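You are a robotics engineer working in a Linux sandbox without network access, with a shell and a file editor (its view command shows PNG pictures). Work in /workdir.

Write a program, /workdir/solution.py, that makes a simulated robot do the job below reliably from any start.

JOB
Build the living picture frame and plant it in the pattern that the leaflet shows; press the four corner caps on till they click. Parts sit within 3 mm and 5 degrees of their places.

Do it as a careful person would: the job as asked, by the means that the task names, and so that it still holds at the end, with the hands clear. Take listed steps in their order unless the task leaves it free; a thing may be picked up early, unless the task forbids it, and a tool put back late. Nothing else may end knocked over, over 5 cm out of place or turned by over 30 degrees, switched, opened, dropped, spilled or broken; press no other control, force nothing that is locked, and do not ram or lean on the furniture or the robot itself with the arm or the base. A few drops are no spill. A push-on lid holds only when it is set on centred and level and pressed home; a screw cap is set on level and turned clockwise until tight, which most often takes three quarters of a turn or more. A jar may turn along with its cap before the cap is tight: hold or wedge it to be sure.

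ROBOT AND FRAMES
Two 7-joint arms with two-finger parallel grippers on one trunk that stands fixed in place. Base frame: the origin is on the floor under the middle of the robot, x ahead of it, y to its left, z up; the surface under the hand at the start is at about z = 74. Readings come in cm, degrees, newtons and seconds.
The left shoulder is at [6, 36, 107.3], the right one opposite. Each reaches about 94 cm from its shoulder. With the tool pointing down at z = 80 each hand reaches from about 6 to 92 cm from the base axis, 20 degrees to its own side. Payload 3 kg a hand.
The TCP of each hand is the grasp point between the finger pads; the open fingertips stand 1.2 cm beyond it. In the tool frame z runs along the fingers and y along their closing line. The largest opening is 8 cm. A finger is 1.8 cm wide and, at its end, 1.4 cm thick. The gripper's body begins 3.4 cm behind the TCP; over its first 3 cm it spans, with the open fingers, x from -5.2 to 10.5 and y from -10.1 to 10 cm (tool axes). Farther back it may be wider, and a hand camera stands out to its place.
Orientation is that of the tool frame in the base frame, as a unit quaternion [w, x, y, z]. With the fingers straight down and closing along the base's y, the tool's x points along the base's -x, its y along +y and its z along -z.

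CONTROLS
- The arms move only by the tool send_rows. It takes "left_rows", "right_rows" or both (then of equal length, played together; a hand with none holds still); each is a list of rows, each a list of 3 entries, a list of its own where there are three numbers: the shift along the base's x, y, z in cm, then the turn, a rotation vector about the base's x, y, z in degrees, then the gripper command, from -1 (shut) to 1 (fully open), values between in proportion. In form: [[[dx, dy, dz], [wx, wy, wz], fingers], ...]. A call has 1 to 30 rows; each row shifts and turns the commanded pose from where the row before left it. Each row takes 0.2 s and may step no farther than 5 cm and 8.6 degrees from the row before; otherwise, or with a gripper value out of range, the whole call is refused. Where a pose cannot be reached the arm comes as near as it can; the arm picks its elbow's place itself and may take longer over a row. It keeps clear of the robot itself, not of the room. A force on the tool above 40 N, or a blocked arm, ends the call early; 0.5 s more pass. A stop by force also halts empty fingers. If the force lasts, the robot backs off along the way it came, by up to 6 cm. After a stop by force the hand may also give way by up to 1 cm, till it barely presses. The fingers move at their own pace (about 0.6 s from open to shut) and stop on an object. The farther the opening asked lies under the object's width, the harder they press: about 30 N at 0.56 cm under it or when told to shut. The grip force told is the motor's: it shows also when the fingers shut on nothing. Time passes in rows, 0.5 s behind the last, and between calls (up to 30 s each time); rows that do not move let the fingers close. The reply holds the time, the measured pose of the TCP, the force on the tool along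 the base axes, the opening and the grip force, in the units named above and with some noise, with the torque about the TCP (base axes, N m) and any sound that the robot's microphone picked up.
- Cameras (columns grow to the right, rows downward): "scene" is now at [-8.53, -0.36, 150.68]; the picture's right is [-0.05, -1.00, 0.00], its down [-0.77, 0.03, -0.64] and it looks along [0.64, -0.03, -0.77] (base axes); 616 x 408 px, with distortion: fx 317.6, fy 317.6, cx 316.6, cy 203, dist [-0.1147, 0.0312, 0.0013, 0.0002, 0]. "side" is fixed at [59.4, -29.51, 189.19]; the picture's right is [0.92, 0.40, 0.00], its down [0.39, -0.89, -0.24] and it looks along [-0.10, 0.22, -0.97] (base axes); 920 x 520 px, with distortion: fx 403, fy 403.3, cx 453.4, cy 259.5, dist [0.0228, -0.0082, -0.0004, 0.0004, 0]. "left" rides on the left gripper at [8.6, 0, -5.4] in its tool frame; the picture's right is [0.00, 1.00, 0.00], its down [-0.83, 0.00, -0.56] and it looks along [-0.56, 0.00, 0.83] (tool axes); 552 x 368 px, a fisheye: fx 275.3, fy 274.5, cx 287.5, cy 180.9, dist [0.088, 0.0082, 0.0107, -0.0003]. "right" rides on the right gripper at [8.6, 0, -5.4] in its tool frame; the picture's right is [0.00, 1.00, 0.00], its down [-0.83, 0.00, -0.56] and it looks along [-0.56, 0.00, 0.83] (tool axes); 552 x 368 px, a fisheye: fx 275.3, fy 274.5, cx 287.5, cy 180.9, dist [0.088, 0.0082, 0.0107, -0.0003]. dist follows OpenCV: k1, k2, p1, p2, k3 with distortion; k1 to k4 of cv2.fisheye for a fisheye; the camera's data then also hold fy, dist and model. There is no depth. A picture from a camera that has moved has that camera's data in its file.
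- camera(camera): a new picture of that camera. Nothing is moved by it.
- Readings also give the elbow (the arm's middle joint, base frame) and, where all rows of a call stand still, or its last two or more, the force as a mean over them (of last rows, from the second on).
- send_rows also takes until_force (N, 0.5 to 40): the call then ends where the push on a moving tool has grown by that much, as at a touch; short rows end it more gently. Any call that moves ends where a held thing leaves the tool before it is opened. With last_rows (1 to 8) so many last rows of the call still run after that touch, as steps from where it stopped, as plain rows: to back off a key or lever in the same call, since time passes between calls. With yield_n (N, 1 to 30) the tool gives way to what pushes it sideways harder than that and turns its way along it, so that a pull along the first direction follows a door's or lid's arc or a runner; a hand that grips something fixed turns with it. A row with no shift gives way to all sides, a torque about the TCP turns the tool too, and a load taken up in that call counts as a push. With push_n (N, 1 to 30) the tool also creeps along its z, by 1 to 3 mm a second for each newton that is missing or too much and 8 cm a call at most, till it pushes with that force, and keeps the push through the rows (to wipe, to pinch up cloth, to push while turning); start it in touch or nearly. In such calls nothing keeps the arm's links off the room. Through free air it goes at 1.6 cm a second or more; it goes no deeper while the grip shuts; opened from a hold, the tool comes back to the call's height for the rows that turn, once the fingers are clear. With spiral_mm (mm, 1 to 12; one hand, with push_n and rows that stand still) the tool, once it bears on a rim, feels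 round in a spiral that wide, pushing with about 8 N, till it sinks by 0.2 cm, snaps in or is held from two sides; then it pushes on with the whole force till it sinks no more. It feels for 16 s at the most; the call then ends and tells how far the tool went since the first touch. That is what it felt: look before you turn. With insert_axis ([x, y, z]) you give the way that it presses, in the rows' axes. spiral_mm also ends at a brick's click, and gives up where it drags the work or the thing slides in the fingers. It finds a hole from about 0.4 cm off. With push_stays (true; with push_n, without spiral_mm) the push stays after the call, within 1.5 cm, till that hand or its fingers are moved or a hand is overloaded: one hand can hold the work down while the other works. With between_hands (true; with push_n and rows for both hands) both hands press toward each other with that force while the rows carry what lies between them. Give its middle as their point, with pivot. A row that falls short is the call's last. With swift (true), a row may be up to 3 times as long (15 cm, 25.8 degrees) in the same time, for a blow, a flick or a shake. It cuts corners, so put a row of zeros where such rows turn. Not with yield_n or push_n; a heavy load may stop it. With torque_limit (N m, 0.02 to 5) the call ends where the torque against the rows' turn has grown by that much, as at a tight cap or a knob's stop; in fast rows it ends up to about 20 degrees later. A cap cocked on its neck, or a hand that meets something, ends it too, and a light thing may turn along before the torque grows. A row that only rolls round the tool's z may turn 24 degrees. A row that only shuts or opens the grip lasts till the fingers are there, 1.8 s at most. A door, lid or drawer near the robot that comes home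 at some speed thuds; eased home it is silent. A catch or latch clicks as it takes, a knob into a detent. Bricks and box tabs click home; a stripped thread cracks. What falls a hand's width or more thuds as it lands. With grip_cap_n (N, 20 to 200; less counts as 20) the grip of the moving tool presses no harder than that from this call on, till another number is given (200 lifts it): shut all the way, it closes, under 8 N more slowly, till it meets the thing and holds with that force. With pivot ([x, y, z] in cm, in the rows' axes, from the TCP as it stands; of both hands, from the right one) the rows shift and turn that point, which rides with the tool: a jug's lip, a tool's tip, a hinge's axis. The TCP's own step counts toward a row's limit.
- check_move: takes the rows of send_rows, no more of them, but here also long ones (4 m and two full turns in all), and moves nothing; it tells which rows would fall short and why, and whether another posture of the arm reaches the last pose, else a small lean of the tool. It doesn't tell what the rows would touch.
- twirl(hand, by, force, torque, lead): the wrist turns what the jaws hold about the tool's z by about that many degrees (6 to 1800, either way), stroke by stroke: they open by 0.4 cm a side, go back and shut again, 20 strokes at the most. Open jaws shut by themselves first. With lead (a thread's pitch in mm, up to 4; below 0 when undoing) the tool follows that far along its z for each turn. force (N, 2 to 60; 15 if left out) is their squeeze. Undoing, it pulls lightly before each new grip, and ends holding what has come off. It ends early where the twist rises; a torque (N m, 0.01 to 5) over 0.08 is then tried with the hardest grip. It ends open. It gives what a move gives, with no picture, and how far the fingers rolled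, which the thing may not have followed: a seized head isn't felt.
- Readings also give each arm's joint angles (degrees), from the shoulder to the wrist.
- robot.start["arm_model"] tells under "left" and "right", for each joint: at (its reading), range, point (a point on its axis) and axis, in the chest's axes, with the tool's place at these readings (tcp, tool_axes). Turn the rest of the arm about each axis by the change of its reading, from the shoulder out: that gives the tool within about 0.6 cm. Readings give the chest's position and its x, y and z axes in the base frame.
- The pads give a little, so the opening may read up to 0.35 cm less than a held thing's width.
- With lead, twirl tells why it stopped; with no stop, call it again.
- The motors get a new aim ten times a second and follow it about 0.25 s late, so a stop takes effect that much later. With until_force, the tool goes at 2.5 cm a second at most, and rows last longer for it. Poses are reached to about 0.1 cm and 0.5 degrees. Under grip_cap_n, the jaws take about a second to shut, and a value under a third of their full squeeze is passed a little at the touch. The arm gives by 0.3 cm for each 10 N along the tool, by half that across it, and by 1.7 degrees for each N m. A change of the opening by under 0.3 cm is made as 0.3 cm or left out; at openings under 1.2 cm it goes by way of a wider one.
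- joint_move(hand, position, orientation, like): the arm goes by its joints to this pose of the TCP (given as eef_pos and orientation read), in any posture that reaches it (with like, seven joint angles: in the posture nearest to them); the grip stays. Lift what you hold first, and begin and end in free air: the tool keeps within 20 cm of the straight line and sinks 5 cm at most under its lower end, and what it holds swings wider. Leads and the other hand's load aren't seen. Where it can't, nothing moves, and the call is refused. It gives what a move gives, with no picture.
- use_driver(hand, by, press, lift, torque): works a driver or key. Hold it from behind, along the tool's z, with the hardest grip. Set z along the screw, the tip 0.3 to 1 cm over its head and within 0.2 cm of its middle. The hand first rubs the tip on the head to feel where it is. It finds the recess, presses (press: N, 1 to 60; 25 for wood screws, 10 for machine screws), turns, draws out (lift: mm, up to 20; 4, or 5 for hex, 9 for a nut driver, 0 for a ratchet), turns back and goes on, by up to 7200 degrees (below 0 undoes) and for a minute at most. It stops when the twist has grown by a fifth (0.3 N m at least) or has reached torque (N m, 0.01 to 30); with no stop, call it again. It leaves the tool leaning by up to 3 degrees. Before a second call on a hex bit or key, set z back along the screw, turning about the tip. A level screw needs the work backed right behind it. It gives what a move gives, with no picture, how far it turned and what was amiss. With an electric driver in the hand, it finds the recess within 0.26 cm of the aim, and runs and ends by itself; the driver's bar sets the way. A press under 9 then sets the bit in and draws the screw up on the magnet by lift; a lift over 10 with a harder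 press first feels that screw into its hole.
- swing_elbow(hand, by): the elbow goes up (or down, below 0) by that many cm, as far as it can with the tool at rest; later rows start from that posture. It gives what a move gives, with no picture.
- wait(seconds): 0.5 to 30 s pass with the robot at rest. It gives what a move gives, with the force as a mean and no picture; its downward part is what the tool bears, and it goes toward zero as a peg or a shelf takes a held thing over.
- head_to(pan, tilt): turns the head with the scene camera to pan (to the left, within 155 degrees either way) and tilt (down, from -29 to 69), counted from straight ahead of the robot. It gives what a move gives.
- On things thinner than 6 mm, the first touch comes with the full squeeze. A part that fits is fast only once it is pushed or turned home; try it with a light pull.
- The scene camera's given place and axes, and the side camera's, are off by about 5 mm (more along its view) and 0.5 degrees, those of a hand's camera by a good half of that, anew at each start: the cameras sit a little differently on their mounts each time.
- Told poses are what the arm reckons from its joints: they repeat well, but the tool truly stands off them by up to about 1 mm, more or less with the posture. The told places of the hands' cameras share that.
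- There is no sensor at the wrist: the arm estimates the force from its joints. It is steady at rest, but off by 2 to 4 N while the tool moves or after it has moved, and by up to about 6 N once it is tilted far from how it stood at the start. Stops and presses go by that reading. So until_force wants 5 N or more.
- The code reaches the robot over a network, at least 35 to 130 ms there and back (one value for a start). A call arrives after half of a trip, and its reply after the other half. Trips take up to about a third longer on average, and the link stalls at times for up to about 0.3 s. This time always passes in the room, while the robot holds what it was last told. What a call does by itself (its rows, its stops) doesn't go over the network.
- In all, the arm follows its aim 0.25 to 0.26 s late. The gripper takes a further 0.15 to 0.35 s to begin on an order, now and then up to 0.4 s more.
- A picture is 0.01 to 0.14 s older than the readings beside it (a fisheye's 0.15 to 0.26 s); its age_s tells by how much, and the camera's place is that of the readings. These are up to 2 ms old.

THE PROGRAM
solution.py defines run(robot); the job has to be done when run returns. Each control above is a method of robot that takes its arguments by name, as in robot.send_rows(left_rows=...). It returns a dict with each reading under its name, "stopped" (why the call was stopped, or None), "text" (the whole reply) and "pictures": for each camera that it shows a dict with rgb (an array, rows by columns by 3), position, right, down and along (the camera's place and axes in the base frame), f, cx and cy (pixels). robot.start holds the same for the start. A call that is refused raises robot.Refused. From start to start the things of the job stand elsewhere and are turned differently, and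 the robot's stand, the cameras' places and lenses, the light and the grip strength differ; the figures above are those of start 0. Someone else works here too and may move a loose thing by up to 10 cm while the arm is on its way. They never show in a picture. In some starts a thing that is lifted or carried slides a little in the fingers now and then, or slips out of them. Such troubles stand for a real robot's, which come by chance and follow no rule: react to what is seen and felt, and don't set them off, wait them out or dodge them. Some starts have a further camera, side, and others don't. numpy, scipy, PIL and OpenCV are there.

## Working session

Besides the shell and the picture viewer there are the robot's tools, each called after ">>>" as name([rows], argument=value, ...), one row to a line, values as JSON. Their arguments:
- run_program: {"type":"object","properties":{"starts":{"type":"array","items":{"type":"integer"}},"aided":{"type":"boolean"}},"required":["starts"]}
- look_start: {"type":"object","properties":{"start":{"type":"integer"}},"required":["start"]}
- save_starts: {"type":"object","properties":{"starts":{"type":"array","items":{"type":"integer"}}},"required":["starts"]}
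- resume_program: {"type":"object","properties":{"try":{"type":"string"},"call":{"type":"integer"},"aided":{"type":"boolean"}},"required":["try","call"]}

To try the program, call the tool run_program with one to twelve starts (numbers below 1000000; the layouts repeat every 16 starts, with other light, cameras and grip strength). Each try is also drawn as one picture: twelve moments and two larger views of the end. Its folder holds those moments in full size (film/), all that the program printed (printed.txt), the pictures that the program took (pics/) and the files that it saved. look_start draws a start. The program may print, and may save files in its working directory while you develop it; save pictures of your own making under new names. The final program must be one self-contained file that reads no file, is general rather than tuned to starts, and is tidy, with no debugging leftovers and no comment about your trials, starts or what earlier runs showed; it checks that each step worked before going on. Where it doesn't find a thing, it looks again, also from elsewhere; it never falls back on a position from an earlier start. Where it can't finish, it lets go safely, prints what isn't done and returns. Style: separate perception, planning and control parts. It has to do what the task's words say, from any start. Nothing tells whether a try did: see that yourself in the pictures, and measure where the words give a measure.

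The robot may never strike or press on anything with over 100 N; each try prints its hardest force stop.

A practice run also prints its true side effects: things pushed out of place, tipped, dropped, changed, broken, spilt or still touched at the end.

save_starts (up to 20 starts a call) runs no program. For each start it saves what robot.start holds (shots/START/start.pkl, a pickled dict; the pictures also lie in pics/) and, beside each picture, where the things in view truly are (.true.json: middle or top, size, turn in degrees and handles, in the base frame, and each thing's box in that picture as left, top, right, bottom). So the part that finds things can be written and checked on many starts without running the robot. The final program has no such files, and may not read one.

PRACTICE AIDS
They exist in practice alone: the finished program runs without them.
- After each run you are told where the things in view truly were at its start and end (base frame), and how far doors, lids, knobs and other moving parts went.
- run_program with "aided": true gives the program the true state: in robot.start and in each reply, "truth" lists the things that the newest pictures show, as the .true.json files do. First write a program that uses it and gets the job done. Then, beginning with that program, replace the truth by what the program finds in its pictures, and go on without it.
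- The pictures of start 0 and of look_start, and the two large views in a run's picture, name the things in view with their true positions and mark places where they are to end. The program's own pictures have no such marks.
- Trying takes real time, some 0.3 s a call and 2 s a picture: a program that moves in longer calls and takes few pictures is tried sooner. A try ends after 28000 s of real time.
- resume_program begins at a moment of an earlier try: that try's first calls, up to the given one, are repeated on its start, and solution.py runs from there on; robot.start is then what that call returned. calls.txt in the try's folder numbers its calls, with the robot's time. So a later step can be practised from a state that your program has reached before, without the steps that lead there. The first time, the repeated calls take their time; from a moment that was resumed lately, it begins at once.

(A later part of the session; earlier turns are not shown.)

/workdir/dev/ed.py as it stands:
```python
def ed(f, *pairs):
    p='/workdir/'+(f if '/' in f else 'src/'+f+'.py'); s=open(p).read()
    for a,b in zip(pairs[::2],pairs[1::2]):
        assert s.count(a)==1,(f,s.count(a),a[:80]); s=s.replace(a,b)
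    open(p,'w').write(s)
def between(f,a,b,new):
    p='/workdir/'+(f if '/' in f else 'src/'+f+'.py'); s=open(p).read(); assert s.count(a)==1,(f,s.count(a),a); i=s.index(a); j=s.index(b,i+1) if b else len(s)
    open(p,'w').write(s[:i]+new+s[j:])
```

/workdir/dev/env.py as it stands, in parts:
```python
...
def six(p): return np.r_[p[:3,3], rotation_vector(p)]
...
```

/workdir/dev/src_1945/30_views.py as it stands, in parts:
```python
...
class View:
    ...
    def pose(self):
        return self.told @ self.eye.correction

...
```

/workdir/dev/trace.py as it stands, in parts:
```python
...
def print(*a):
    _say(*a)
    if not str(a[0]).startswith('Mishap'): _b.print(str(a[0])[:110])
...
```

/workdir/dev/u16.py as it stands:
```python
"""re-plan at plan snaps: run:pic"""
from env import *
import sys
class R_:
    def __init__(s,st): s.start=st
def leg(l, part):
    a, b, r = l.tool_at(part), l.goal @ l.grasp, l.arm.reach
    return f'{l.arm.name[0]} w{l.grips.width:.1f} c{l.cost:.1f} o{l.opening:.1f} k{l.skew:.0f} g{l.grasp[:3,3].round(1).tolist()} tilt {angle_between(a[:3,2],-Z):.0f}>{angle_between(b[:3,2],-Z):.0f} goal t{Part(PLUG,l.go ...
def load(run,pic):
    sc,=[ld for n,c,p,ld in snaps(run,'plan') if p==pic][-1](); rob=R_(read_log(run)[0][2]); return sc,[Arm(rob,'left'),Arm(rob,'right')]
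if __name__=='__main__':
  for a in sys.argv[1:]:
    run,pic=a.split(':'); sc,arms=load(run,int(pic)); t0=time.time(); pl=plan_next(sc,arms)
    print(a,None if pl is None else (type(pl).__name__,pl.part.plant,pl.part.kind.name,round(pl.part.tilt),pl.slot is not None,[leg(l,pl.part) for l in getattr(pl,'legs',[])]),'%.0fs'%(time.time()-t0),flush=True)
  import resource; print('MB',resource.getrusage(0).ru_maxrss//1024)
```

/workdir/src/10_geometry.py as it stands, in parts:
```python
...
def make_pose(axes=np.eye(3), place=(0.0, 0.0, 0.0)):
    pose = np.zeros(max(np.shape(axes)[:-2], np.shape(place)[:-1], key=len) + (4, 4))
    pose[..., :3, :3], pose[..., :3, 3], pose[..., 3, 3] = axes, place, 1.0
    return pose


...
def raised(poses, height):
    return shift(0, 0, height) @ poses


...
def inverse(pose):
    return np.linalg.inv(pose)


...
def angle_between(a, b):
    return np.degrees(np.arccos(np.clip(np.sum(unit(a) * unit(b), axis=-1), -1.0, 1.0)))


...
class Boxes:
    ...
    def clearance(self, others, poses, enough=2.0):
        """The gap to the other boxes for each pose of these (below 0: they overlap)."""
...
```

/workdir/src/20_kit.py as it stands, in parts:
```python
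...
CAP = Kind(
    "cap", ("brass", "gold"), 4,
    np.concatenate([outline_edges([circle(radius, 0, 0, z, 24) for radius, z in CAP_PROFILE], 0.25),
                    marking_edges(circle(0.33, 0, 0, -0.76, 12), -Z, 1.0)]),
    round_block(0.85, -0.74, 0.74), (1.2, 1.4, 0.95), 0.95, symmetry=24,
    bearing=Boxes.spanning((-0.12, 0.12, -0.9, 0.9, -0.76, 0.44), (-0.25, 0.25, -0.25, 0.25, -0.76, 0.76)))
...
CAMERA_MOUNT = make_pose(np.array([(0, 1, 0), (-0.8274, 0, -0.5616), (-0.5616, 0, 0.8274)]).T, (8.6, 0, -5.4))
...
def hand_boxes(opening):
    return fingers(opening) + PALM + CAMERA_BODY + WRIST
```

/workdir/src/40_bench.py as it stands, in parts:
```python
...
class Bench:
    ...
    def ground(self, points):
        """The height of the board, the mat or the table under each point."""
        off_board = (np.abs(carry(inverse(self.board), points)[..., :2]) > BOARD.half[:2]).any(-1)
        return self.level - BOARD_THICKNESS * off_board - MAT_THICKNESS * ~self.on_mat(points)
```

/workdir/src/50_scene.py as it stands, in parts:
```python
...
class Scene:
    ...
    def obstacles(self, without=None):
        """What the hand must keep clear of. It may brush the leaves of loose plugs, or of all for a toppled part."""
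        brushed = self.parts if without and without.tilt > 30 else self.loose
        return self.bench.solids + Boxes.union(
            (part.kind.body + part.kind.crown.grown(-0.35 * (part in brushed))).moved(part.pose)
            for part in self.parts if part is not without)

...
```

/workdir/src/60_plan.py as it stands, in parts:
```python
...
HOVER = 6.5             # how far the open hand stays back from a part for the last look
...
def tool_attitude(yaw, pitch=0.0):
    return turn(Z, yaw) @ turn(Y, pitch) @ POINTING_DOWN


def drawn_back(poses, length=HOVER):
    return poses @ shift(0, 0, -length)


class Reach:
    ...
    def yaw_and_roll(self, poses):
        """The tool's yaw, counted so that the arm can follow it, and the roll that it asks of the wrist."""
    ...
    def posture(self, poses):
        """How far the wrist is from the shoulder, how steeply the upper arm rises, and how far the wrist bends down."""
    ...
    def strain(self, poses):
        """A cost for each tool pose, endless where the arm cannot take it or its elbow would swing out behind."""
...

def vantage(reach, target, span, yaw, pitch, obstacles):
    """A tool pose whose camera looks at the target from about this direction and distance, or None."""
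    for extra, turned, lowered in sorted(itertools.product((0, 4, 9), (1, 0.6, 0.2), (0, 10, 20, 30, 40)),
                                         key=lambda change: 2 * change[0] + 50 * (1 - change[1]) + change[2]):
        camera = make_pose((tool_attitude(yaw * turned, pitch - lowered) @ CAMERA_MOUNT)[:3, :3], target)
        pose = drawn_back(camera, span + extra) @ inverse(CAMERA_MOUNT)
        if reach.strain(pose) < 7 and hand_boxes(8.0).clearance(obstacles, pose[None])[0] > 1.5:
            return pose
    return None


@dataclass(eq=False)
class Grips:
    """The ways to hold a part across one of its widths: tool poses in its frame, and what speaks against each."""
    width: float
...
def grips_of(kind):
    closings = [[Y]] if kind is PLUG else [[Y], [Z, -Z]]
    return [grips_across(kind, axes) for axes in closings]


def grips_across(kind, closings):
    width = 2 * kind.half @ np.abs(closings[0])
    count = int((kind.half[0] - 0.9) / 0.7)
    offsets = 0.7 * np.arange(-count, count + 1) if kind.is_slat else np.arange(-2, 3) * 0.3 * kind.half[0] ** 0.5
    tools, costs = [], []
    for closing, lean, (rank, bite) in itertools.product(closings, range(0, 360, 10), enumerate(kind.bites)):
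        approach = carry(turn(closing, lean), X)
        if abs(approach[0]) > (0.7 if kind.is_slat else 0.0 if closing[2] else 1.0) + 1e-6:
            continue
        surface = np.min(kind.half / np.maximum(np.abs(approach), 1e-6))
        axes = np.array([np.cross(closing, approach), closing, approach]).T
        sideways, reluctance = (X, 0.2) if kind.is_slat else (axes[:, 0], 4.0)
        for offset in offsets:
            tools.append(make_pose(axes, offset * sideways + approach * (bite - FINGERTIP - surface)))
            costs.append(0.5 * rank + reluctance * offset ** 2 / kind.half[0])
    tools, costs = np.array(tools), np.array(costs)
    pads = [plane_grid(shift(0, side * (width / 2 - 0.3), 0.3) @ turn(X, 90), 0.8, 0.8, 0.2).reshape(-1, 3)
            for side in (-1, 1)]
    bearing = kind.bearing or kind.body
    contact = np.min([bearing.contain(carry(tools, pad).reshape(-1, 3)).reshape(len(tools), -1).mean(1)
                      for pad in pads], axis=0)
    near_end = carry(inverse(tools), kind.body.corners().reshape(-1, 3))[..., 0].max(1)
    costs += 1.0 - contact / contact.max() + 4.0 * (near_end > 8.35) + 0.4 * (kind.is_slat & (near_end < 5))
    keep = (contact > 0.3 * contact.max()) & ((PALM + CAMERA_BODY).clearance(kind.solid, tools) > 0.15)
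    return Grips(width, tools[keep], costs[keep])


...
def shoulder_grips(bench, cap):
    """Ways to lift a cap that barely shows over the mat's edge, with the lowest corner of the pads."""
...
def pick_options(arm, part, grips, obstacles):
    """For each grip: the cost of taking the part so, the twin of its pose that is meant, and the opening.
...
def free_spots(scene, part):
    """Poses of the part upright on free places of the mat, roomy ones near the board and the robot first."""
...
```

```bash
cd /workdir/dev; cat > w1.py <<'E'
from u16 import *
for run,pic in (('044_start302',74),('044_start302',78),('044_start313',63)):
    sc,arms=load(run,pic); part=[p for p in sc.loose if p.kind is CAP][0]; b=sc.bench
    print(run,pic,part.pose.round(2)[:3], 'mat',b.mat,'site',six(b.site),'level',b.level, 'ground',b.ground(part.place))
    ob=sc.obstacles(part)
    for g in grips_of(CAP)+[shoulder_grips(b,part)]:
        c=pick_options(arms[1],part,g,ob)[0]; print('  w',g.width,len(c),np.isfinite(c).sum(),c.min())
    print('  spots',[s[:3,3].round(0).tolist() for s in free_spots(sc,part)])
E
python3 w1.py; cat ../src/40_bench.py | sed -n 1,110p; grep -n -A14 '^CAP' ../src/20_kit.py; sed -n 1,75p ../src/20_kit.py
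```

```text
044_start302 74 [[  1.    -0.    -0.01  50.98]
 [ -0.01  -0.    -1.   -45.52]
 [  0.     1.    -0.    74.91]] mat [-20.88  34.62 -44.88  44.88] site [66.98  0.53 76.11 -0.    0.09  0.05] level 76.02301328825202 ground 73.92301328825201
  w 1.76 451 47 1.380094888707697
  w 1.52 60 0 inf
  w 1.76 17 0 inf
  spots [[51.0, -20.0, 76.0], [73.0, -32.0, 76.0], [59.0, -22.0, 76.0], [71.0, -22.0, 76.0], [75.0, -38.0, 76.0], [53.0, 26.0, 76.0], [81.0, -32.0, 76.0], [65.0, -20.0, 76.0]]
044_start302 78 [[ -0.14  -0.    -0.99  47.49]
 [ -0.99   0.     0.14 -49.63]
 [ -0.     1.    -0.    74.81]] mat [-20.88  34.62 -44.88  44.88] site [66.98  0.53 76.11 -0.    0.09  0.05] level 76.02301328825202 ground 73.92301328825201
  w 1.76 451 0 inf
  w 1.52 60 46 0.5935856912776671
  w 1.76 17 0 inf
  spots [[51.0, -20.0, 76.0], [73.0, -32.0, 76.0], [59.0, -22.0, 76.0], [71.0, -22.0, 76.0], [75.0, -38.0, 76.0], [53.0, 26.0, 76.0], [81.0, -32.0, 76.0], [65.0, -20.0, 76.0]]
044_start313 63 [[  0.     0.16  -0.99  52.09]
 [ -0.     0.99   0.16 -45.51]
 [  1.     0.     0.    74.91]] mat [-20.88  34.88 -44.88  44.88] site [72.    0.55 76.13 -0.01  0.04 -0.07] level 76.11123916915489 ground 74.01123916915488
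  w 1.76 451 0 inf
  w 1.52 60 48 0.5869947949608885
  w 1.76 17 0 inf
  spots [[78.0, -32.0, 76.0], [78.0, -38.0, 76.0], [64.0, -20.0, 76.0], [76.0, -22.0, 76.0], [58.0, -20.0, 76.0], [70.0, -20.0, 76.0], [84.0, -32.0, 76.0], [86.0, -38.0, 76.0]]
# ======================================================================
# Perception: the workplace
# ======================================================================

SURFACE_HEIGHT = 74.0


def spot_board(view):
    """Rough poses of the base board, the best first: a patch of pale wood in a ring of green mat."""
    step, level = 0.5, SURFACE_HEIGHT + MAT_THICKNESS + BOARD_THICKNESS
    grid = plane_grid(shift(62, 0, level), 45, 55, step)
    pixels = view.project(grid)
    redness = sample(view.colours(), pixels)[..., 0]
    redness = np.clip(redness - np.percentile(redness[view.frames(pixels)], 4), 0, 0.42)
    found = []
    for yaw in range(-40, 41, 5):
        x, y, _ = np.abs(np.moveaxis(plane_grid(turn(Z, -yaw), 20, 20, step), -1, 0))
        inside, ring = (x < 7) & (y < 13), (x < 11) & (y < 16.5) & ((x > 8.5) | (y > 14))
        score = cv2.filter2D(redness, -1, (inside / inside.sum() - ring / ring.sum()).astype(np.float32))
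        found.append((score.max(), shift(grid.reshape(-1, 3)[score.argmax()]) @ turn(Z, yaw)))
    score, pose = max(found, key=lambda entry: entry[0])
    return pose if score > 0.17 else None


def learn_mat_colour(board, views):
    """Takes the greenest third of what lies round the board for the mat's colour in this camera."""
    points = plane_grid(board @ shift(0, 0, -BOARD_THICKNESS), 14, 20, 0.7).reshape(-1, 3)
    colours = np.concatenate([sample(colour_of(view.smooth(2.0)), view.project(points[view.shows(points)]))
                              for view in views])
    green = colours[colours[:, 0] < np.percentile(colours[:, 0], 15) + 0.08]
    views[0].eye.mat_colour = np.median(green, axis=0)


def calibrate_on_board(guess, views, level_known=False):
    """The board's pose as this hand's camera sees it, or None; corrects the camera's mount on the way."""
    learn_mat_colour(guess, views)
    eye, results = views[0].eye, []
    for rise in (0.0,) if level_known else (0.0, -1.0, 1.0):
        eye.correction = np.eye(4)
        pose = fit_pose(BOARD, raised(guess, rise), views, (2, 2, 0.01, 0.03, 0.03, 5),
                        borders=(30, 18, 10, 6), edges=(), calibrate=True)
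        pose = fit_pose(BOARD, pose, views, (1, 1, 0.01 if level_known else 1, 0.03, 0.03, 2),
                        (5, 4), (3, 2, 1.5, 1.5), calibrate=True)
        results.append((agreement(BOARD, pose, views, Boxes()), pose, eye.correction))
    score, pose, eye.correction = max(results, key=lambda entry: entry[0])
    return pose if score > 0.75 else None


def ground_picture(views, grid, *materials):
    """For each point of a grid, the mean chance over the views that it shows these materials."""
    total, count = np.zeros(grid.shape[:2]), np.zeros(grid.shape[:2])
    for view in views:
        pixels = view.project(grid)
        seen = view.frames(pixels) * sample(view.unobstructed.astype(np.float32), pixels)
        total += seen * sample(view.material(*materials), pixels)
        count += seen
    return total / np.maximum(count, 1)


def measure_mat(board, views):
    """The mat's extent in the board's frame, as x0, x1, y0, y1."""
    step, half_x, half_y = 0.25, 45, 65
    grid = plane_grid(board @ shift(0, 0, -BOARD_THICKNESS), half_x, half_y, step)
    green = np.uint8(ground_picture(views, grid, "mat", "green") > 0.4)
    green = cv2.morphologyEx(green, cv2.MORPH_OPEN, np.ones((7, 7)))
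    x, y = (np.flatnonzero(green.sum(axis) * step > 6) * step for axis in (1, 0))
    return np.r_[x[[0, -1]] - half_x, y[[0, -1]] - half_y] + np.tile((-step / 2, step / 2), 2)


def read_pattern(leaflet, view):
    """The plants of the leaflet's picture from above, far row first and each row from the left, or None."""
    step = 0.06
    grid = plane_grid(leaflet, LEAFLET_SIZE[1] / 2 + 2, LEAFLET_SIZE[0] / 2 + 2, step)[::-1, ::-1]
    pixels = view.project(grid)
    seen = view.frames(pixels) & (sample(view.unobstructed.astype(np.float32), pixels) > 0.5)
    drawn = np.uint8(seen & (sample(view.material("red", "pale", "soil", "brass", "gold"), pixels) > 0.5))
    outlines, _ = cv2.findContours(cv2.morphologyEx(drawn, cv2.MORPH_CLOSE, np.ones((7, 7))),
                                   cv2.RETR_EXTERNAL, cv2.CHAIN_APPROX_SIMPLE)
    for outline in sorted(outlines, key=cv2.contourArea, reverse=True):
        left, top, width, height = cv2.boundingRect(outline)
        square_on = cv2.contourArea(cv2.convexHull(outline)) > 0.88 * width * height
        if not (square_on and width * step > 7 and 1.55 < width / height < 2.05):
            continue
        colours = sample(view.colours(), pixels)
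        scale = np.array([height / 14.8, width / 26.4])
        plants = []
        for x, y in CELLS:
            row, column = np.array([top + height / 2, left + width / 2]) - scale * (x, y)
            patch = colours[int(row - scale[0]):int(row + scale[0]), int(column - scale[1]):int(column + scale[1])]
            plants.append(np.median(patch[patch[..., 2] >= np.percentile(patch[..., 2], 60)], axis=0))
        names = name_plants(plants, PLANTS * 2)
        return names if all(names) else None
    return None


def name_plants(colours, names):
    """Shares the names out among these colours of leaves, by their hue; one that suits none gets no name."""
    hues = np.array([MATERIALS[name][0][:2] for name in names]) - GREY
    misfit = angle_between((np.array(colours)[:, :2] - GREY)[:, None], hues[None])
    return [names[column] if misfit[row, column] < 55 else "" for row, column in zip(*linear_sum_assignment(misfit))]


class Bench:
    """The base board, which may slide, and what stays in place: the mat, the table, the leaflet and the wall."""

    def __init__(self, board):
        self.board = board
        self.site = board       # where the board stood at first; the surroundings are given in this frame
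        self.mat = (-25.0, 35.0, -45.0, 45.0)
        self.stands = Boxes()
127:CAP_PROFILE = ((0.88, -0.76), (0.88, 0.44), (0.65, 0.64), (0.25, 0.76))
128-PLUG_PROFILE = ((1.85, -1.5), (2.04, -1.32), (2.27, 1.26), (2.18, 1.5))
129-LONG_SIDE = Kind(
130-    "long side", ("red",), 2,
131-    slat_edges([(13.2, -2), (13.2, 0), (11.2, 0), (11.2, 2)], 2.0, [(PIN_Y, 0, 1), (PIN_Y, -2, -1)]),
132-    Boxes.spanning((-13.2, 13.2, -1, 1, -2, 0), (-11.2, 11.2, -1, 1, -2, 2)), SIDE_BITES, 4.95, rounding=0.1)
133-SHORT_SIDE = Kind(
134-    "short side", ("red",), 2,
135-    slat_edges([(5.4, -2), (5.4, 0), (7.4, 0), (7.4, 2)], 2.0, [(PIN_X, 2, 1), (PIN_X, 0, -1)]),
136-    Boxes.spanning((-7.4, 7.4, -1, 1, 0, 2), (-5.4, 5.4, -1, 1, -2, 2)), SIDE_BITES, 2.95, rounding=0.1)
137-LONG_DIVIDER = Kind(
138-    "long divider", ("pale",), 1,
139-    slat_edges([(11.05, -1.9), (11.15, -1.8), (11.15, 1.65), (10.9, 1.9), *notch(CELL_PITCH), *notch(0)[:3]], 0.8),
140-    Boxes.spanning((-11.15, 11.15, -0.4, 0.4, -1.9, 0.2),
141-                   *[(side * a, side * b, -0.4, 0.4, -1.9, 1.9) for a, b in ((0.45, 5.35), (6.25, 11.15))
--
148:CAP = Kind(
149-    "cap", ("brass", "gold"), 4,
150-    np.concatenate([outline_edges([circle(radius, 0, 0, z, 24) for radius, z in CAP_PROFILE], 0.25),
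151-                    marking_edges(circle(0.33, 0, 0, -0.76, 12), -Z, 1.0)]),
152-    round_block(0.85, -0.74, 0.74), (1.2, 1.4, 0.95), 0.95, symmetry=24,
153-    bearing=Boxes.spanning((-0.12, 0.12, -0.9, 0.9, -0.76, 0.44), (-0.25, 0.25, -0.25, 0.25, -0.76, 0.76)))
154-PLUG = Kind(
155-    "plug", ("soil",), 8,
156-    np.concatenate([outline_edges([rounded_square(half, 0.6, z) for half, z in PLUG_PROFILE], 0.3),
157-                    *[marking_edges(carry(side, np.array([(2.27, -1.6, 1.26), (2.27, 1.6, 1.26)])), side[:3, 0], 0.6)
158-                      for side in turn(Z, (0, 90, 180, 270))]]),
159-    Boxes.spanning((-2.22, 2.22, -1.85, 1.85, -1.45, 1.5), (-1.85, 1.85, -2.22, 2.22, -1.45, 1.5)),
160-    (0.9, 2.2), 4.0, symmetry=4, taper=3.5,
161-    crown=Boxes.spanning((-0.5, 0.5, -0.5, 0.5, 1.5, 2.5)) + round_block(1.85, 2.2, 3.4) + round_block(1.35, 3.0, 4.45))
162-KINDS = (LONG_SIDE, SHORT_SIDE, CAP, LONG_DIVIDER, SHORT_DIVIDER, PLUG)
# ======================================================================
# The kit, the workplace and the hand
# ======================================================================

PIN_X, PIN_Y, PIN_HEIGHT = 6.4, 12.2, 4.95
BOARD_THICKNESS, GROOVE_DEPTH, FRAME_HEIGHT, CELL_PITCH = 1.2, 0.4, 4.0, 5.8
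MAT_THICKNESS, WALL_GAP = 0.9, 14.7
CROWN_HEIGHT = 3.1   # of the middle of a plant's leaves, over the middle of its soil
LEAFLET_SIZE, LEAFLET_GAP, LEAFLET_LEAN = (42.0, 29.7), 15.3, 30.0


def outline_edges(rings, spacing):
    """Samples the edges of the solid that these closed rings span.

    Each row holds a point, the edge's direction and the normals of the two faces that meet there.
    """
    rings = np.asarray(rings, float)
    ahead = np.roll(rings, -1, axis=1)
    axis = unit(np.cross(rings[0], ahead[0]).sum(0))
    if axis @ (rings[-1] - rings[0]).mean(0) < 0:
        return outline_edges(rings[::-1], spacing)
    walls = unit(np.cross(ahead[:-1] - rings[:-1] + ahead[1:] - rings[1:], rings[1:] - rings[:-1]))
    lid = np.broadcast_to(axis, walls[:1].shape)
    faces = np.concatenate([-lid, walls, lid])
    edges = [(rings, ahead, faces[:-1], faces[1:]), (rings[:-1], rings[1:], walls, np.roll(walls, 1, axis=1))]
    rows = []
    for group in edges:
        for start, end, first, second in zip(*(part.reshape(-1, 3) for part in group)):
            count = max(1, round(np.linalg.norm(end - start) / spacing))
            rows += [(start + (end - start) * (i + 0.5) / count, unit(end - start), first, second)
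                     for i in range(count)]
    return np.array(rows)


def marking_edges(ring, normal, spacing):
    """Samples a closed line that lies in a face, such as the rim of a hole."""
    rows = []
    for start, end in zip(ring, np.roll(ring, -1, axis=0)):
        count = max(1, round(np.linalg.norm(end - start) / spacing))
        rows += [(start + (end - start) * (i + 0.5) / count, unit(end - start), normal, normal) for i in range(count)]
    return np.array(rows)


def circle(radius, x, y, z, count=16):
    angles = np.arange(count) * 2 * np.pi / count
    return np.stack([x + radius * np.cos(angles), y + radius * np.sin(angles), np.full(count, z)], axis=1)


def rectangle(half_x, half_y, z):
    return np.array([(-half_x, -half_y, z), (half_x, -half_y, z), (half_x, half_y, z), (-half_x, half_y, z)])


def rounded_square(half, radius, z):
    angles = np.radians([quarter * 90 + step * 30 for quarter in range(4) for step in range(4)])
    centres = np.repeat([(1, 1), (-1, 1), (-1, -1), (1, -1)], 4, axis=0) * (half - radius)
    return np.c_[centres + radius * np.c_[np.cos(angles), np.sin(angles)], np.full(16, z)]


def round_block(radius, bottom, top):
    bar = Boxes.spanning((-radius, radius, -0.55 * radius, 0.55 * radius, bottom, top))
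    return Boxes.union(bar.moved(turn(Z, angle)) for angle in (0, 60, 120))


def slat_edges(half_profile, thickness, holes=()):
    """A slat along x, from the half of its side view at positive x, listed from the bottom up."""
    profile = list(half_profile) + [(-x, z) for x, z in reversed(half_profile)]
    rings = [[(x, y, z) for x, z in profile] for y in (-thickness / 2, thickness / 2)]
    rims = [marking_edges(circle(0.39, side * x, 0, z, 12), Z * facing, 1.0)
            for x, z, facing in holes for side in (-1, 1)]
    return np.concatenate([outline_edges(rings, 0.45), *rims])


@dataclass(eq=False)
class Kind:
    """A sort of part. Its frame has x along its length and z up, as it sits in the finished picture."""
```

```bash
cd /workdir; cat src/50_scene.py
```

```text
# ======================================================================
# Perception: keeping track of the parts
# ======================================================================

PLACE_LIMITS = (0.3, 5.0)   # how far from its slot a part may sit, in cm and degrees
LANDING_LIMITS = (0.24, 5.0)   # the same for a plug, less the error of measuring it in its cell
PLAY = 0.09   # a side is slid this far outwards on its pins, which leaves room for what goes between the sides


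@dataclass(eq=False)
class Slot:
    """A place in the finished picture, in the board's frame, and the part that has been seen to sit there."""
    kind: Kind
    pose: np.ndarray
    plant: str = ""
    part: Part = None
    tried: bool = False
    fixes: int = 0
    retakes: int = 0
    home: bool = False      # a cap has clicked, a plug has landed in the middle of its cell

    @property
    def done(self):
        return self.part is not None and (self.home or self.kind.is_slat)

    def takes(self, part):
        return part.kind is self.kind and part.plant == self.plant

    @property
    def outwards(self):
        """For a side, the direction away from the board's middle; nothing for other parts."""
        return unit(self.pose[:3, 3] * (1, 1, 0)) * (self.kind in (LONG_SIDE, SHORT_SIDE))

    @property
    def catches(self):
        """The heights over the seat at which the part might have stuck."""
        return (1.2, 2.2) if self.kind is PLUG else (0.0, 0.4, 0.9)

    @property
    def proof(self):
        """The least agreement and the least filling at which pictures are taken to show the part in this place."""
        return (0.72, 0.3) if self.kind.is_slat else (0.6, 0.6) if self.kind is PLUG else (0.5, 0.3)

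    def misfit(self, board, pose):
        """How far a pose lies from this place, and by what angle it is turned."""
        offset = inverse(board @ self.pose) @ pose
        angles = np.linalg.norm(rotation_vector(offset @ self.kind.twins), axis=1)
        return np.linalg.norm(offset[:3, 3]), angle_between(offset[:3, 2], Z) if self.kind is CAP else angles.min()

    def holds(self, board, pose):
        """Whether a part at this pose sits here. A plug that is down in its cell has no room to sit otherwise."""
        return bool(np.less(self.misfit(board, pose), (0.8, 15) if self.kind is PLUG else PLACE_LIMITS).all())

    def __str__(self):
        return f"{self.plant} {self.kind.name} at x {self.pose[0, 3]:.1f}, y {self.pose[1, 3]:.1f} of the board".strip()


def leaflet_steps(pattern):
    """The slots, step by step in the leaflet's order."""
    across = turn(Z, 90)
    return [
        [Slot(LONG_SIDE, shift(side * (PIN_X + PLAY), 0, LONG_SIDE.half[2]) @ across) for side in (1, -1)],
        [Slot(SHORT_SIDE, shift(0, side * (PIN_Y + PLAY), SHORT_SIDE.half[2])) for side in (1, -1)],
        [Slot(CAP, shift(x, y, FRAME_HEIGHT + CAP.half[2])) for x, y in PINS],
        [Slot(LONG_DIVIDER, shift(0, 0, LONG_DIVIDER.half[2] - GROOVE_DEPTH) @ across)],
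        [Slot(SHORT_DIVIDER, shift(0, y, SHORT_DIVIDER.half[2])) for y in (0, CELL_PITCH, -CELL_PITCH)],
        [Slot(PLUG, shift(x, y, PLUG.half[2]), plant) for (x, y), plant in zip(CELLS, pattern)],
    ]


class Scene:
    """The bench, the parts that have been found on it and the slots that they have been put into."""

    def __init__(self, bench):
        self.bench = bench
        self.parts, self.pattern, self.steps, self.slots = [], [], [], []

    def adopt(self, pattern):
        self.pattern, self.steps = pattern, leaflet_steps(pattern)
        self.slots = [slot for step in self.steps for slot in step]

    @property
    def loose(self):
        return [part for part in self.parts if all(slot.part is not part for slot in self.slots)]

    @property
    def open_slots(self):
        """What is left to do in the first step that is not finished."""
        return next((slots for step in self.steps if (slots := [slot for slot in step if not slot.done])), [])

    def missing(self, kind):
        return kind.count - sum(part.kind is kind for part in self.parts)

    @property
    def missing_plants(self):
        return list((Counter(self.pattern) - Counter(part.plant for part in self.parts)).elements())

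    def seat(self, slot, part):
        slot.part, part.pose = part, self.bench.board @ slot.pose
        if part not in self.parts:
            self.parts.append(part)

    def move_board(self, board):
        self.bench.board = board
        for slot in self.slots:
            if slot.part:
                self.seat(slot, slot.part)

    def forget(self, part):
        self.parts = [other for other in self.parts if other is not part]
        for slot in self.slots:
            if slot.part is part:
                slot.part = None

    def blockers(self, without=None):
        """What may hide a part from a camera."""
        pins = BOARD.crown.moved(self.bench.board)
        return boxes_of(part for part in self.parts if part is not without) + self.bench.screen + pins

    def things(self, without=None):
        """All that a camera may see in place of the bare mat."""
        return self.blockers(without) + BOARD.body.moved(self.bench.board) + self.bench.stands

    def obstacles(self, without=None):
        """What the hand must keep clear of. It may brush the leaves of loose plugs, or of all for a toppled part."""
        brushed = self.parts if without and without.tilt > 30 else self.loose
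        return self.bench.solids + Boxes.union(
            (part.kind.body + part.kind.crown.grown(-0.35 * (part in brushed))).moved(part.pose)
            for part in self.parts if part is not without)

    def search(self, views, low, high):
        """Brings the list of parts up to date between two corners."""
        for part in self.loose:
            if (part.place[:2] > low + 3).all() and (part.place[:2] < high - 3).all():
                self.confirm(part, views)
        self.review_slots(views)
        hull, random = Hull(self.bench, views, low, high), np.random.default_rng(len(views))
        for plant in self.missing_plants if any(slot.done for slot in self.slots) else ():
            if part := find_caught_plug(hull, plant, self.parts, random):
                self.parts.append(part)
        for least, kind in itertools.product((SURE, FOUND), sorted(KINDS, key=lambda kind: -kind.half[0])):
            while self.missing(kind) and (part := find_part(hull, kind, self.parts, least, random)):
                self.parts.append(part)
        self.name_plugs(views)
        for slot, part in itertools.product(self.open_slots, self.loose):
            if not slot.part and slot.takes(part) and slot.holds(self.bench.board, part.pose):
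                self.seat(slot, part)

    def confirm(self, part, views):
        """Drops a part that the views should show well but do not bear out."""
        blockers = self.blockers(part)
        near = [view for view in best_views(part.kind, part.pose, views, blockers)
                if distance(view.pose, part.pose) < 45]
        if len(near) > 1 and sum(Trace(part.kind, part.pose, view, blockers).outline.sum() for view in near) > 30:
            score, pose = refine(self.bench, part.kind, part.pose, near, blockers)
            if score < SURE and agreement(part.kind, pose, near, blockers) < 0.8:
                self.forget(part)
            elif small_size(inverse(part.pose) @ pose) > 0.3:
                part.pose = pose

    def review_slots(self, views):
        """Looks whether a slat that nothing locks yet is still in its slot, and whether a missing part sits in one."""
        slots, board = self.open_slots, self.bench.board
        unlocked = [slot for slot in self.slots if slot.done and slot.kind.is_slat
                    and any(slot.kind.materials == other.kind.materials for other in slots)]
        for slot in unlocked + [slot for slot in slots if slot.tried and not slot.part]:
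            part = slot.part or Part(slot.kind, board @ slot.pose, slot.plant)
            wanted = slot.part or sum(other.takes(part) for other in self.slots) > sum(map(slot.takes, self.parts))
            near = [view for view in views if distance(view.pose, part.pose) < 38 and view.shows(part.place[None])[0]]
            if wanted and len(near) > (2 if slot.part else 0):
                self.forget(part)
                if self.examine(slot, part, near, board):
                    self.seat(slot, part)

    def name_plugs(self, views):
        if new := [part for part in self.parts if part.kind is PLUG and not part.plant]:
            colours = [leaf_colour(plug, views, self.blockers(plug)) for plug in new]
            for plug, plant in zip(new, name_plants(colours, self.missing_plants)):
                plug.plant = plant
                if not plant:
                    self.forget(plug)

    def track(self, part, view, cover=Boxes()):
        """Corrects a part's pose from a close picture; tells whether the part is still there."""
        kind, blockers = part.kind, (self.blockers(part) + cover).near(part.place, 20)
        flat = levelled(self.bench, kind, part.pose)
        resting = flat is not None and np.allclose(flat[2], part.pose[2], atol=0.06)
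        spread = RESTING if resting else (0.6, 0.6, 0.15, *np.full(2, 14 / kind.half[0]), 6)
        fits = [fit_pose(kind, part.pose, [view], spread, (), (4, 3, 2), blockers)]
        fits += [fit_pose(kind, part.pose @ shift(along, 0, 0), [view], spread, (14, 8, 5), (4, 3, 2), blockers)
                 for along in ((0, -0.6, 0.6) if kind.is_slat else (0,))]
        if kind is CAP and len(Trace(kind, part.pose, view, blockers).points) > 25:
            fits += [fit_pose(kind, guess, [view], RESTING, (8, 5), (4, 3, 2), blockers)
                     for guess in look_alikes(self.bench, kind, fits[-1]) if part.lean_to(guess) > 25]
        scores = [agreement(kind, pose, [view], blockers) - 0.08 * distance(pose, part.pose)
                  - 0.03 * (part.lean_to(pose) > 25) for pose in fits]
        if max(scores) < THERE:
            return False
        part.pose = right_way_round(kind, fits[np.argmax(scores)], [view], blockers)
        return True

    def stranger_near(self, point, view):
        """Whether the picture shows something on the mat round this point that no known part accounts for."""
        grid = plane_grid(shift(*point[:2], self.bench.ground(point)), 7.5, 7.5, 0.25)
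        pixels = view.project(grid)
        known = view.silhouette(self.things().grown(0.7).near(point, 25))
        strange = view.material("red", "pale", "soil", "brass") * (view.unobstructed & ~known)
        patch = np.uint8(view.frames(pixels) & self.bench.on_mat(grid) & (sample(strange, pixels) > 0.6))
        return bool(cv2.erode(patch, np.ones((5, 5))).any())

    @property
    def assembly(self):
        """The board with the slats that sit on it, as one model."""
        slats = [(slot.kind, slot.pose) for slot in self.slots if slot.part and slot.kind.is_slat]
        edges = [kind.edges @ pose[:3, :3].T + np.outer((1, 0, 0, 0), pose[:3, 3]) for kind, pose in slats]
        body = BOARD.body + Boxes.union(kind.body.moved(pose) for kind, pose in slats)
        materials = ("pale", "red") if slats else ("pale",)
        return Kind("frame", materials, 1, np.concatenate([BOARD.edges, *edges]), body, (), 0.0, crown=BOARD.crown)

    def board_in(self, views, board, unsure=Boxes()):
        """The board's pose as close pictures have it, leaving an unsure region out; None if it is not about there."""
        model = self.assembly
        others = [part for part in self.parts if part in self.loose or not part.kind.is_slat]
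        blockers = boxes_of(others).grown(0.25) + unsure
        fits = [fit_pose(model, board, views, (0.06, 0.06, 0.01, 0.02, 0.02, 0.12), (), (4, 3, 2), blockers),
                fit_pose(model, board, views, (0.4, 0.4, 0.01, 0.02, 0.02, 1.5), (), (9, 6, 4, 3, 2), blockers)]
        scores = np.array([agreement(model, pose, views, blockers) for pose in fits])
        return fits[np.argmax(scores + (0.1, 0))] if scores.max() > THERE else None

    def board_among(self, views, board):
        """The board's pose in pictures from several sides, wherever it has got to; or None."""
        model, level = self.assembly, board[2, 3]
        blockers = boxes_of(self.loose).grown(0.25)
        guesses = [board] + [raised(pose, level - pose[2, 3]) for pose in map(spot_board, views) if pose is not None]
        fits = [fit_pose(model, guess, views, (2, 2, 0.01, 0.02, 0.02, 6), borders, (6, 4, 3, 2), blockers)
                for guess in guesses for borders in ((), (24, 14, 8))]
        best = max(fits, key=lambda pose: agreement(model, pose, views, blockers) - 0.01 * distance(pose, board))
        return self.board_in(views, best) if filling(model, best, views, blockers) > 0.4 else None

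    def track_held(self, part, view, blockers, unturned=False):
        """Corrects the pose of a held part where the picture shows that it has moved between the pads.

        Mostly it stays as it is; else it rocks, or sinks and tips under its weight. A slide takes the most evidence.
        A slat that none of this accounts for is taken to hang down by its very end.
        """
        kind, blockers = part.kind, blockers.grown(-0.05).near(part.place, 15)
        pads = view.tool @ shift(0, 0, 0.3) @ turn(Y, np.degrees(np.arctan2(-view.tool[2, 0], -view.tool[2, 2])))
        in_pads, square, give = inverse(pads) @ part.pose, max(0.4, 1 / kind.half[0]), 0.4 if kind is CAP else 1.0
        roll, snug = max(square, kind.taper), (0.1 * give, 0.03, 0.07 * give)
        guesses = [(np.zeros(6), (*snug, square, max(square, 1), square), 0.1)]
        guesses += [((0, 0, 0, a * roll, b * roll, 0), (*snug, roll, roll, square), 0.065)
                    for a, b in ((0, 0), (1, 0), (-1, 0), (0, 1), (0, -1)) if kind.taper]
        guesses += [((0, 0, sink * give, 0, 0, 0), (0.04, 0.03, 0.3, roll, 4, square), 0.06)
                    for sink in (0.3, 0.7, 1.1, 1.5)]
        guesses += [((slide * give, 0, sink * give, 0, tip, 0), (0.3 * give, 0.03, 0.4, roll, 5, square), 0.0)
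                    for slide, tip in ((0.6, 0), (-0.6, 0), (0, 8), (0, -8), (0, 18), (0, -18)) for sink in (0.1, 0.8)]
        fits = []
        for motion, spread, credit in [(np.zeros(6), (*snug, 0.01, 0.01, square), 0.1)] if unturned else guesses:
            borders, edges = ((14, 7), (6, 3, 2)) if motion[2] else ((), (5, 3, 2))
            pose = fit_pose(kind, pads @ small_motion(motion) @ in_pads, [view], spread, borders, edges, blockers, pads)
            moved = inverse(pads) @ pose @ inverse(in_pads)
            doubt = 0.02 * small_size(moved) + np.minimum(0.25 * np.abs([moved[0, 3], min(moved[2, 3], 0)]), 0.1).sum()
            fits.append((agreement(kind, pose, [view], blockers) + credit - doubt, pose))
        score, pose = max(fits, key=lambda fit: fit[0])
        if score > (0.68 if kind.is_slat else 0.5):
            part.pose = pose
        elif kind.is_slat:
            side, along = np.copysign(1, in_pads[0, 3]), in_pads[:3, 0]
            down = unit(Z + 0.15 * side * X)
            upended = swing(along * np.copysign(1, along[0] * side), down) @ in_pads
            part.pose = pads @ make_pose(upended[:3, :3], down * kind.half[0])

    def examine(self, slot, part, views, board):
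        """Whether the pictures show the part sitting in the slot; its pose is set to their best fit."""
        kind, blockers = slot.kind, self.blockers(part).grown(-0.05) + BOARD.body.grown(-0.05).moved(board)
        seat = board @ slot.pose
        spread = (0.3, 0.3, 0.3, *np.full(3, max(1.5, 8 / kind.half[0])))
        guesses = [(0.0, (0.12, 0.12, 0.03, 0.5, 0.5, 2), 0.12)] + [(rise, spread, 0.0) for rise in slot.catches]
        fits = [fit_pose(kind, raised(seat, rise), views, spread, (), (5, 3, 2), blockers)
                for rise, spread, _ in guesses]
        scores = [agreement(kind, pose, views, blockers) + guess[2] for pose, guess in zip(fits, guesses)]
        part.pose = fits[np.argmax(scores)]
        plant = name_plants([leaf_colour(Part(PLUG, seat), views, Boxes())], PLANTS)[0] if kind is PLUG else ""
        shown = [measure(kind, part.pose, views, blockers) for measure in (agreement, filling)]
        planted = plant == slot.plant and baldness(kind, seat, views, blockers) < 0.34
        return np.greater(shown, slot.proof).all() and planted and slot.holds(board, part.pose)
```

```bash
cd /workdir/dev; cat > w2.py <<'E'
from u16 import *
sc,arms=load('044_start302',78); part=[p for p in sc.loose if p.kind is CAP][0]; b=sc.bench
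ob=sc.obstacles(part); g=grips_of(CAP)[0]
tools=(part.pose@CAP.twins)[:,None]@g.tools
tilt=angle_between(tools[...,:3,2],-Z); st=arms[1].reach.strain(tools.reshape(-1,4,4)).reshape(tilt.shape)
print((tilt<30).sum(), np.isfinite(st).sum())
ok=np.isfinite(st)&(tilt<15); T=tools[ok]
gaps=hand_boxes(2.46).clearance(ob,T,1.0); print(np.sort(gaps)[-5:], len(T))
i=gaps.argmax(); print(T[i].round(2), st[ok][i])
for stage in (T,drawn_back(T),raised(T,HOVER)): print(arms[1].reach.strain(stage).min(), hand_boxes(2.46).clearance(ob,stage,1.0).max(), arms[1].reach.posture(stage[i]), arms[1].reach.yaw_and_roll(stage[i]))
print(arms[1].reach.shoulder)
E
python3 w2.py; sed -n 110,151p ../src/40_bench.py; sed -n 75,126p ../src/20_kit.py; sed -n 162,193p ../src/20_kit.py
```

```text
470 1013
[-1.06 -1.06 -1.06 -1.05 -1.05] 120
[[ -0.97   0.14   0.17  46.74]
 [  0.14   0.99  -0.02 -49.52]
 [ -0.17   0.    -0.98  75.84]
 [  0.     0.     0.     1.  ]] 1.7050797747717696
0.005050054405291351 -1.049773652121802 (np.float64(33.21991806502338), np.float64(50.94945826873112), np.float64(-6.881711657443965)) (np.float64(-8.115060408345268), np.float64(11.181133454063996))
0.005050664714090412 1.0 (np.float64(30.274528361426622), np.float64(65.35689018191648), np.float64(2.198876050402241)) (np.float64(-8.115060408345261), np.float64(11.50924399924719))
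0.005050054405291351 0.5859468809863273 (np.float64(31.342526431733514), np.float64(64.49970886488417), np.float64(3.2566549801569735)) (np.float64(-8.115060408345268), np.float64(11.181133454063996))
[  5.97 -35.99 107.3 ]
        self.stands = Boxes()

    @property
    def level(self):
        return self.board[2, 3]

    @property
    def leaflet(self):
        foot = self.site @ shift(LEAFLET_GAP, 0, -BOARD_THICKNESS)
        return foot @ turn(Y, LEAFLET_LEAN - 90) @ shift(LEAFLET_SIZE[1] / 2, 0, 0)

    @property
    def screen(self):
        return Boxes([self.leaflet @ shift(0, 0, -0.3)], [(LEAFLET_SIZE[1] / 2, LEAFLET_SIZE[0] / 2, 0.3)])

    @property
    def solids(self):
        mat, table = -BOARD_THICKNESS, -BOARD_THICKNESS - MAT_THICKNESS
        trays = (-5, 60, self.mat[3] + 8, self.mat[3] + 50, table, table + 5)
        wall = (-60, 60, -80, self.mat[2] - WALL_GAP, -10, 90)
        fixed = Boxes.spanning((*self.mat, table - 3, mat), (-40, 60, -90, 90, table - 10, table), trays, wall)
        return fixed.moved(self.site) + BOARD.solid.moved(self.board) + self.stands + self.screen

    @property
    def clutter(self):
        """The layer over the table in which a part may be, wherever it has been moved to."""
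        return Boxes.spanning((-40, 60, -90, 90, -10, 5.6)).moved(self.site)

    def add_stand(self, divider):
        """Notes the four little blocks that an upright divider stands between."""
        x = 0.7 * divider.kind.half[0]
        blocks = Boxes.spanning(*[(end - 0.9, end + 0.9, -1.1, 1.1, 0, 0.9) for end in (-x, x)])
        self.stands += blocks.moved(divider.pose @ shift(0, 0, -divider.kind.half[2]))

    def on_mat(self, points):
        on_site = carry(inverse(self.site), points)[..., :2]
        return ((on_site > self.mat[::2]) & (on_site < self.mat[1::2])).all(-1)

    def ground(self, points):
        """The height of the board, the mat or the table under each point."""
        off_board = (np.abs(carry(inverse(self.board), points)[..., :2]) > BOARD.half[:2]).any(-1)
        return self.level - BOARD_THICKNESS * off_board - MAT_THICKNESS * ~self.on_mat(points)
    """A sort of part. Its frame has x along its length and z up, as it sits in the finished picture."""
    name: str
    materials: tuple
    count: int
    edges: np.ndarray
    body: Boxes
    bites: tuple          # how far the fingertips may reach down it, the best first
    entry: float          # how far over its seat it may first touch something
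    symmetry: int = 2
    rounding: float = 0.0
    taper: float = 0.0    # how far it may rock between the pads, because its sides slant
    crown: Boxes = field(default_factory=Boxes)
    bearing: Boxes = None  # where flat pads get a hold on it, if that is not all of its body

    @cached_property
    def solid(self):
        return self.body + self.crown

    @cached_property
    def half(self):
        return np.abs(self.edges[:, 0]).max((0,))

    @cached_property
    def core(self):
        """Boxes that lie inside the body and may hide its edges."""
        return self.body.grown(-0.13) if self.is_slat else Boxes()

    @property
    def is_slat(self):
        return self.symmetry == 2

    @cached_property
    def rests(self):
        """The ways in which the part may lie: upright, on its side and upside down."""
        return np.array([turn(X, angle) for angle in (0, 90, 180)])

    def depth(self, poses):
        """How far the part's lowest point lies under its middle."""
        return -(poses[..., 2, :3] @ self.edges[::2, 0].T).min(-1)

    @cached_property
    def twins(self):
        """The turns that leave the part looking the same."""
        return np.array([turn(Z, 360 * k / self.symmetry) for k in range(self.symmetry)])


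def notch(middle):
    return [(middle + 0.65, 1.9), (middle + 0.45, 1.7), (middle + 0.45, 0.2),
            (middle - 0.45, 0.2), (middle - 0.45, 1.7), (middle - 0.65, 1.9)]


SIDE_BITES = (2.3, 1.7, 0.95, 0.62)
KINDS = (LONG_SIDE, SHORT_SIDE, CAP, LONG_DIVIDER, SHORT_DIVIDER, PLUG)

# The board's frame lies in the middle of its top, with x towards the leaflet and y to the left.
PINS = [(x * PIN_X, y * PIN_Y) for x in (1, -1) for y in (1, -1)]
CELLS = [(x * CELL_PITCH, y * CELL_PITCH) for x in (0.5, -0.5) for y in (1.5, 0.5, -0.5, -1.5)]
BOARD = Kind(
    "base board", ("pale",), 1,
    np.concatenate([outline_edges([rectangle(7.4, 13.2, z) for z in (-BOARD_THICKNESS, 0)], 0.5),
                    marking_edges(rectangle(0.45, 11.2, 0), Z, 0.7)]),
    Boxes.spanning((-7.4, 7.4, -13.2, 13.2, -BOARD_THICKNESS, 0)), (), 0.0,
    crown=Boxes.spanning(*[(x - 0.3, x + 0.3, y - 0.3, y + 0.3, 0, PIN_HEIGHT) for x, y in PINS]))

# The hand in the tool's frame.
FINGERTIP = 1.2
CAMERA_MOUNT = make_pose(np.array([(0, 1, 0), (-0.8274, 0, -0.5616), (-0.5616, 0, 0.8274)]).T, (8.6, 0, -5.4))
POINTING_DOWN = turn(Y, 180)
PALM = Boxes.spanning((-2.3, 2.3, -10.2, 10.2, -7.0, -3.4), (-3.2, 3.2, -10.4, 10.4, -11.5, -6.5),
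                      (-5.2, -2.0, -1.9, 1.9, -8.1, -4.2))
CAMERA_BODY = Boxes.spanning((7.3, 11.3, -1.7, 1.7, -8.4, -4.6), (3.0, 8.0, -1.0, 1.0, -10.0, -6.3))
WRIST = Boxes.spanning((-6.5, 6.5, -8.5, 8.5, -15.0, -10.5), (-5.5, 5.5, -5.5, 5.5, -29.0, -15.0))


def fingers(opening):
    inner = opening / 2
    one = Boxes.spanning((-0.9, 0.9, inner, inner + 1.45, -0.8, FINGERTIP),
                         (-1.05, 1.05, inner + 1.0, inner + 2.65, -3.5, -2.3))
    one += Boxes([shift(0, inner + 1.56, -0.72) @ turn(X, 19.4)], [(0.95, 0.5, 1.85)])
    return one + one.moved(turn(Z, 180))


def hand_boxes(opening):
    return fingers(opening) + PALM + CAMERA_BODY + WRIST
```

```bash
cd /workdir/dev; cat > w3.py <<'E'
from u16 import *
sc,arms=load('044_start302',78); b=sc.bench; arm=arms[1]
ob=sc.obstacles()+b.clutter
for y in (-46,-50,-54):
  for x in (42,47.5,60,75,90):
    out=[]
    for start in (0,20,-20,35,-35):
        s=''
        for yaw,pitch in ((0,25),(-75,5),(0,-15),(70,5)):
            p=vantage(arm.reach,np.array([x,y,b.level]),26,yaw+start,pitch,ob); s+='.' if p is None else 'o'
        out.append(s)
    print(x,y,out)
E
python3 w3.py; cat ed.py
```

```text
42 -46 ['oo..', 'oo..', 'oo.o', 'oo..', 'oo.o']
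47.5 -46 ['oo..', 'oo..', 'oo.o', 'oo..', 'oo.o']
60 -46 ['ooo.', 'ooo.', 'oooo', 'oo..', 'oooo']
75 -46 ['ooo.', 'ooo.', 'oooo', 'oo..', 'oooo']
90 -46 ['ooo.', 'ooo.', 'ooo.', '.o..', 'ooo.']
42 -50 ['.o..', '.o..', '.o..', '.o..', '.o..']
47.5 -50 ['.o..', '.o..', '.o..', '.o..', 'oo..']
60 -50 ['.o..', '.o..', 'ooo.', '.o..', 'ooo.']
75 -50 ['.o..', '.o..', 'ooo.', '.o..', 'ooo.']
90 -50 ['.o..', '.o..', 'ooo.', '.o..', 'ooo.']
42 -54 ['.o..', '.o..', '.o..', '....', '.o..']
47.5 -54 ['.o..', '.o..', '.o..', '....', '.o..']
60 -54 ['.o..', '.o..', '.o..', '.o..', 'ooo.']
75 -54 ['.o..', '.o..', '.oo.', '.o..', 'ooo.']
90 -54 ['.o..', '.o..', '.oo.', '.o..', 'ooo.']
def ed(f, *pairs):
    p='/workdir/'+(f if '/' in f else 'src/'+f+'.py'); s=open(p).read()
    for a,b in zip(pairs[::2],pairs[1::2]):
        assert s.count(a)==1,(f,s.count(a),a[:80]); s=s.replace(a,b)
    open(p,'w').write(s)
def between(f,a,b,new):
    p='/workdir/'+(f if '/' in f else 'src/'+f+'.py'); s=open(p).read(); assert s.count(a)==1,(f,s.count(a),a); i=s.index(a); j=s.index(b,i+1) if b else len(s)
    open(p,'w').write(s[:i]+new+s[j:])
```

```bash
cd /workdir/dev; cat > e1.py <<'E'
from ed import *
between('60_plan','def vantage(','@dataclass(eq=False)\nclass Grips','''def vantage(reach, target, span, yaw, pitch, obstacles):
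    """A tool pose whose camera looks at the target, or just past it, from about this direction and span; or None."""
    changes = sorted(itertools.product((0, 4, 9), (1, 0.6, 0.2), (0, 10, 20, 30, 40)),
                     key=lambda change: 2 * change[0] + 50 * (1 - change[1]) + change[2])
    for aside, (extra, turned, lowered) in itertools.product((0, 5, 10), changes):
        attitude = tool_attitude(yaw * turned, pitch - lowered) @ CAMERA_MOUNT
        camera = make_pose(attitude[:3, :3], target - reach.side * aside * Y)
        pose = drawn_back(camera, span + extra) @ inverse(CAMERA_MOUNT)
        if reach.strain(pose) < 7 and hand_boxes(8.0).clearance(obstacles, pose[None])[0] > 1.5:
            return pose
    return None


''')
ed('60_plan','''        if abs(approach[0]) > (0.7 if kind.is_slat else 0.0 if closing[2] else 1.0) + 1e-6:
            continue''','''        if abs(approach[0]) > 0.7 if kind.is_slat else abs(approach[1]) > 1e-6:
            continue''')
E
python3 e1.py; python3 w3.py; python3 u16.py 044_start302:74 044_start302:78 044_start313:63 044_start318:51 044_start318:52
```

```text
42 -46 ['oo.o', 'oo.o', 'oo.o', 'oo.o', 'oo.o']
47.5 -46 ['oo.o', 'oo.o', 'oo.o', 'oo.o', 'oo.o']
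60 -46 ['oooo', 'oooo', 'oooo', 'oooo', 'oooo']
75 -46 ['oooo', 'oooo', 'oooo', 'oooo', 'oooo']
90 -46 ['oooo', 'oooo', 'oooo', 'oooo', 'oooo']
42 -50 ['oo.o', 'oo.o', 'oo.o', 'oo.o', 'oo.o']
47.5 -50 ['oo.o', 'oo.o', 'oo.o', 'oo.o', 'oo.o']
60 -50 ['oooo', 'oooo', 'oooo', 'oooo', 'oooo']
75 -50 ['oooo', 'oooo', 'oooo', 'oooo', 'oooo']
90 -50 ['oooo', 'oooo', 'oooo', 'oooo', 'oooo']
42 -54 ['oo.o', 'oo.o', 'oo.o', 'oo.o', 'oo.o']
47.5 -54 ['oo.o', 'oo.o', 'oo.o', 'oo.o', 'oo.o']
60 -54 ['oooo', 'oooo', 'oooo', 'oooo', 'oooo']
75 -54 ['oooo', 'oooo', 'oooo', 'oooo', 'oooo']
90 -54 ['oooo', 'oooo', 'oooo', 'ooo.', 'oooo']
044_start302:74 ('Transfer', '', 'cap', 90, False, ['r w1.8 c1.6 o4.0 k0 g[0.0, 0.9, 0.0] tilt 0>0 goal t90']) 7s
044_start302:78 ('Transfer', '', 'cap', 90, False, ['r w1.5 c0.8 o3.7 k0 g[0.0, 0.9, 0.0] tilt 0>0 goal t90']) 6s
044_start313:63 ('Transfer', '', 'cap', 90, False, ['r w1.5 c0.7 o3.7 k0 g[0.9, -0.0, 0.0] tilt 0>0 goal t90']) 5s
044_start318:51 ('Transfer', '', 'cap', 90, False, ['r w1.8 c8.8 o4.0 k0 g[-0.0, -0.9, 0.2] tilt 10>50 goal t30']) 2s
044_start318:52 ('Transfer', '', 'cap', 90, False, ['r w1.8 c10.6 o4.0 k0 g[-0.0, -1.2, -0.1] tilt 10>50 goal t30']) 1s
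MB 165
```

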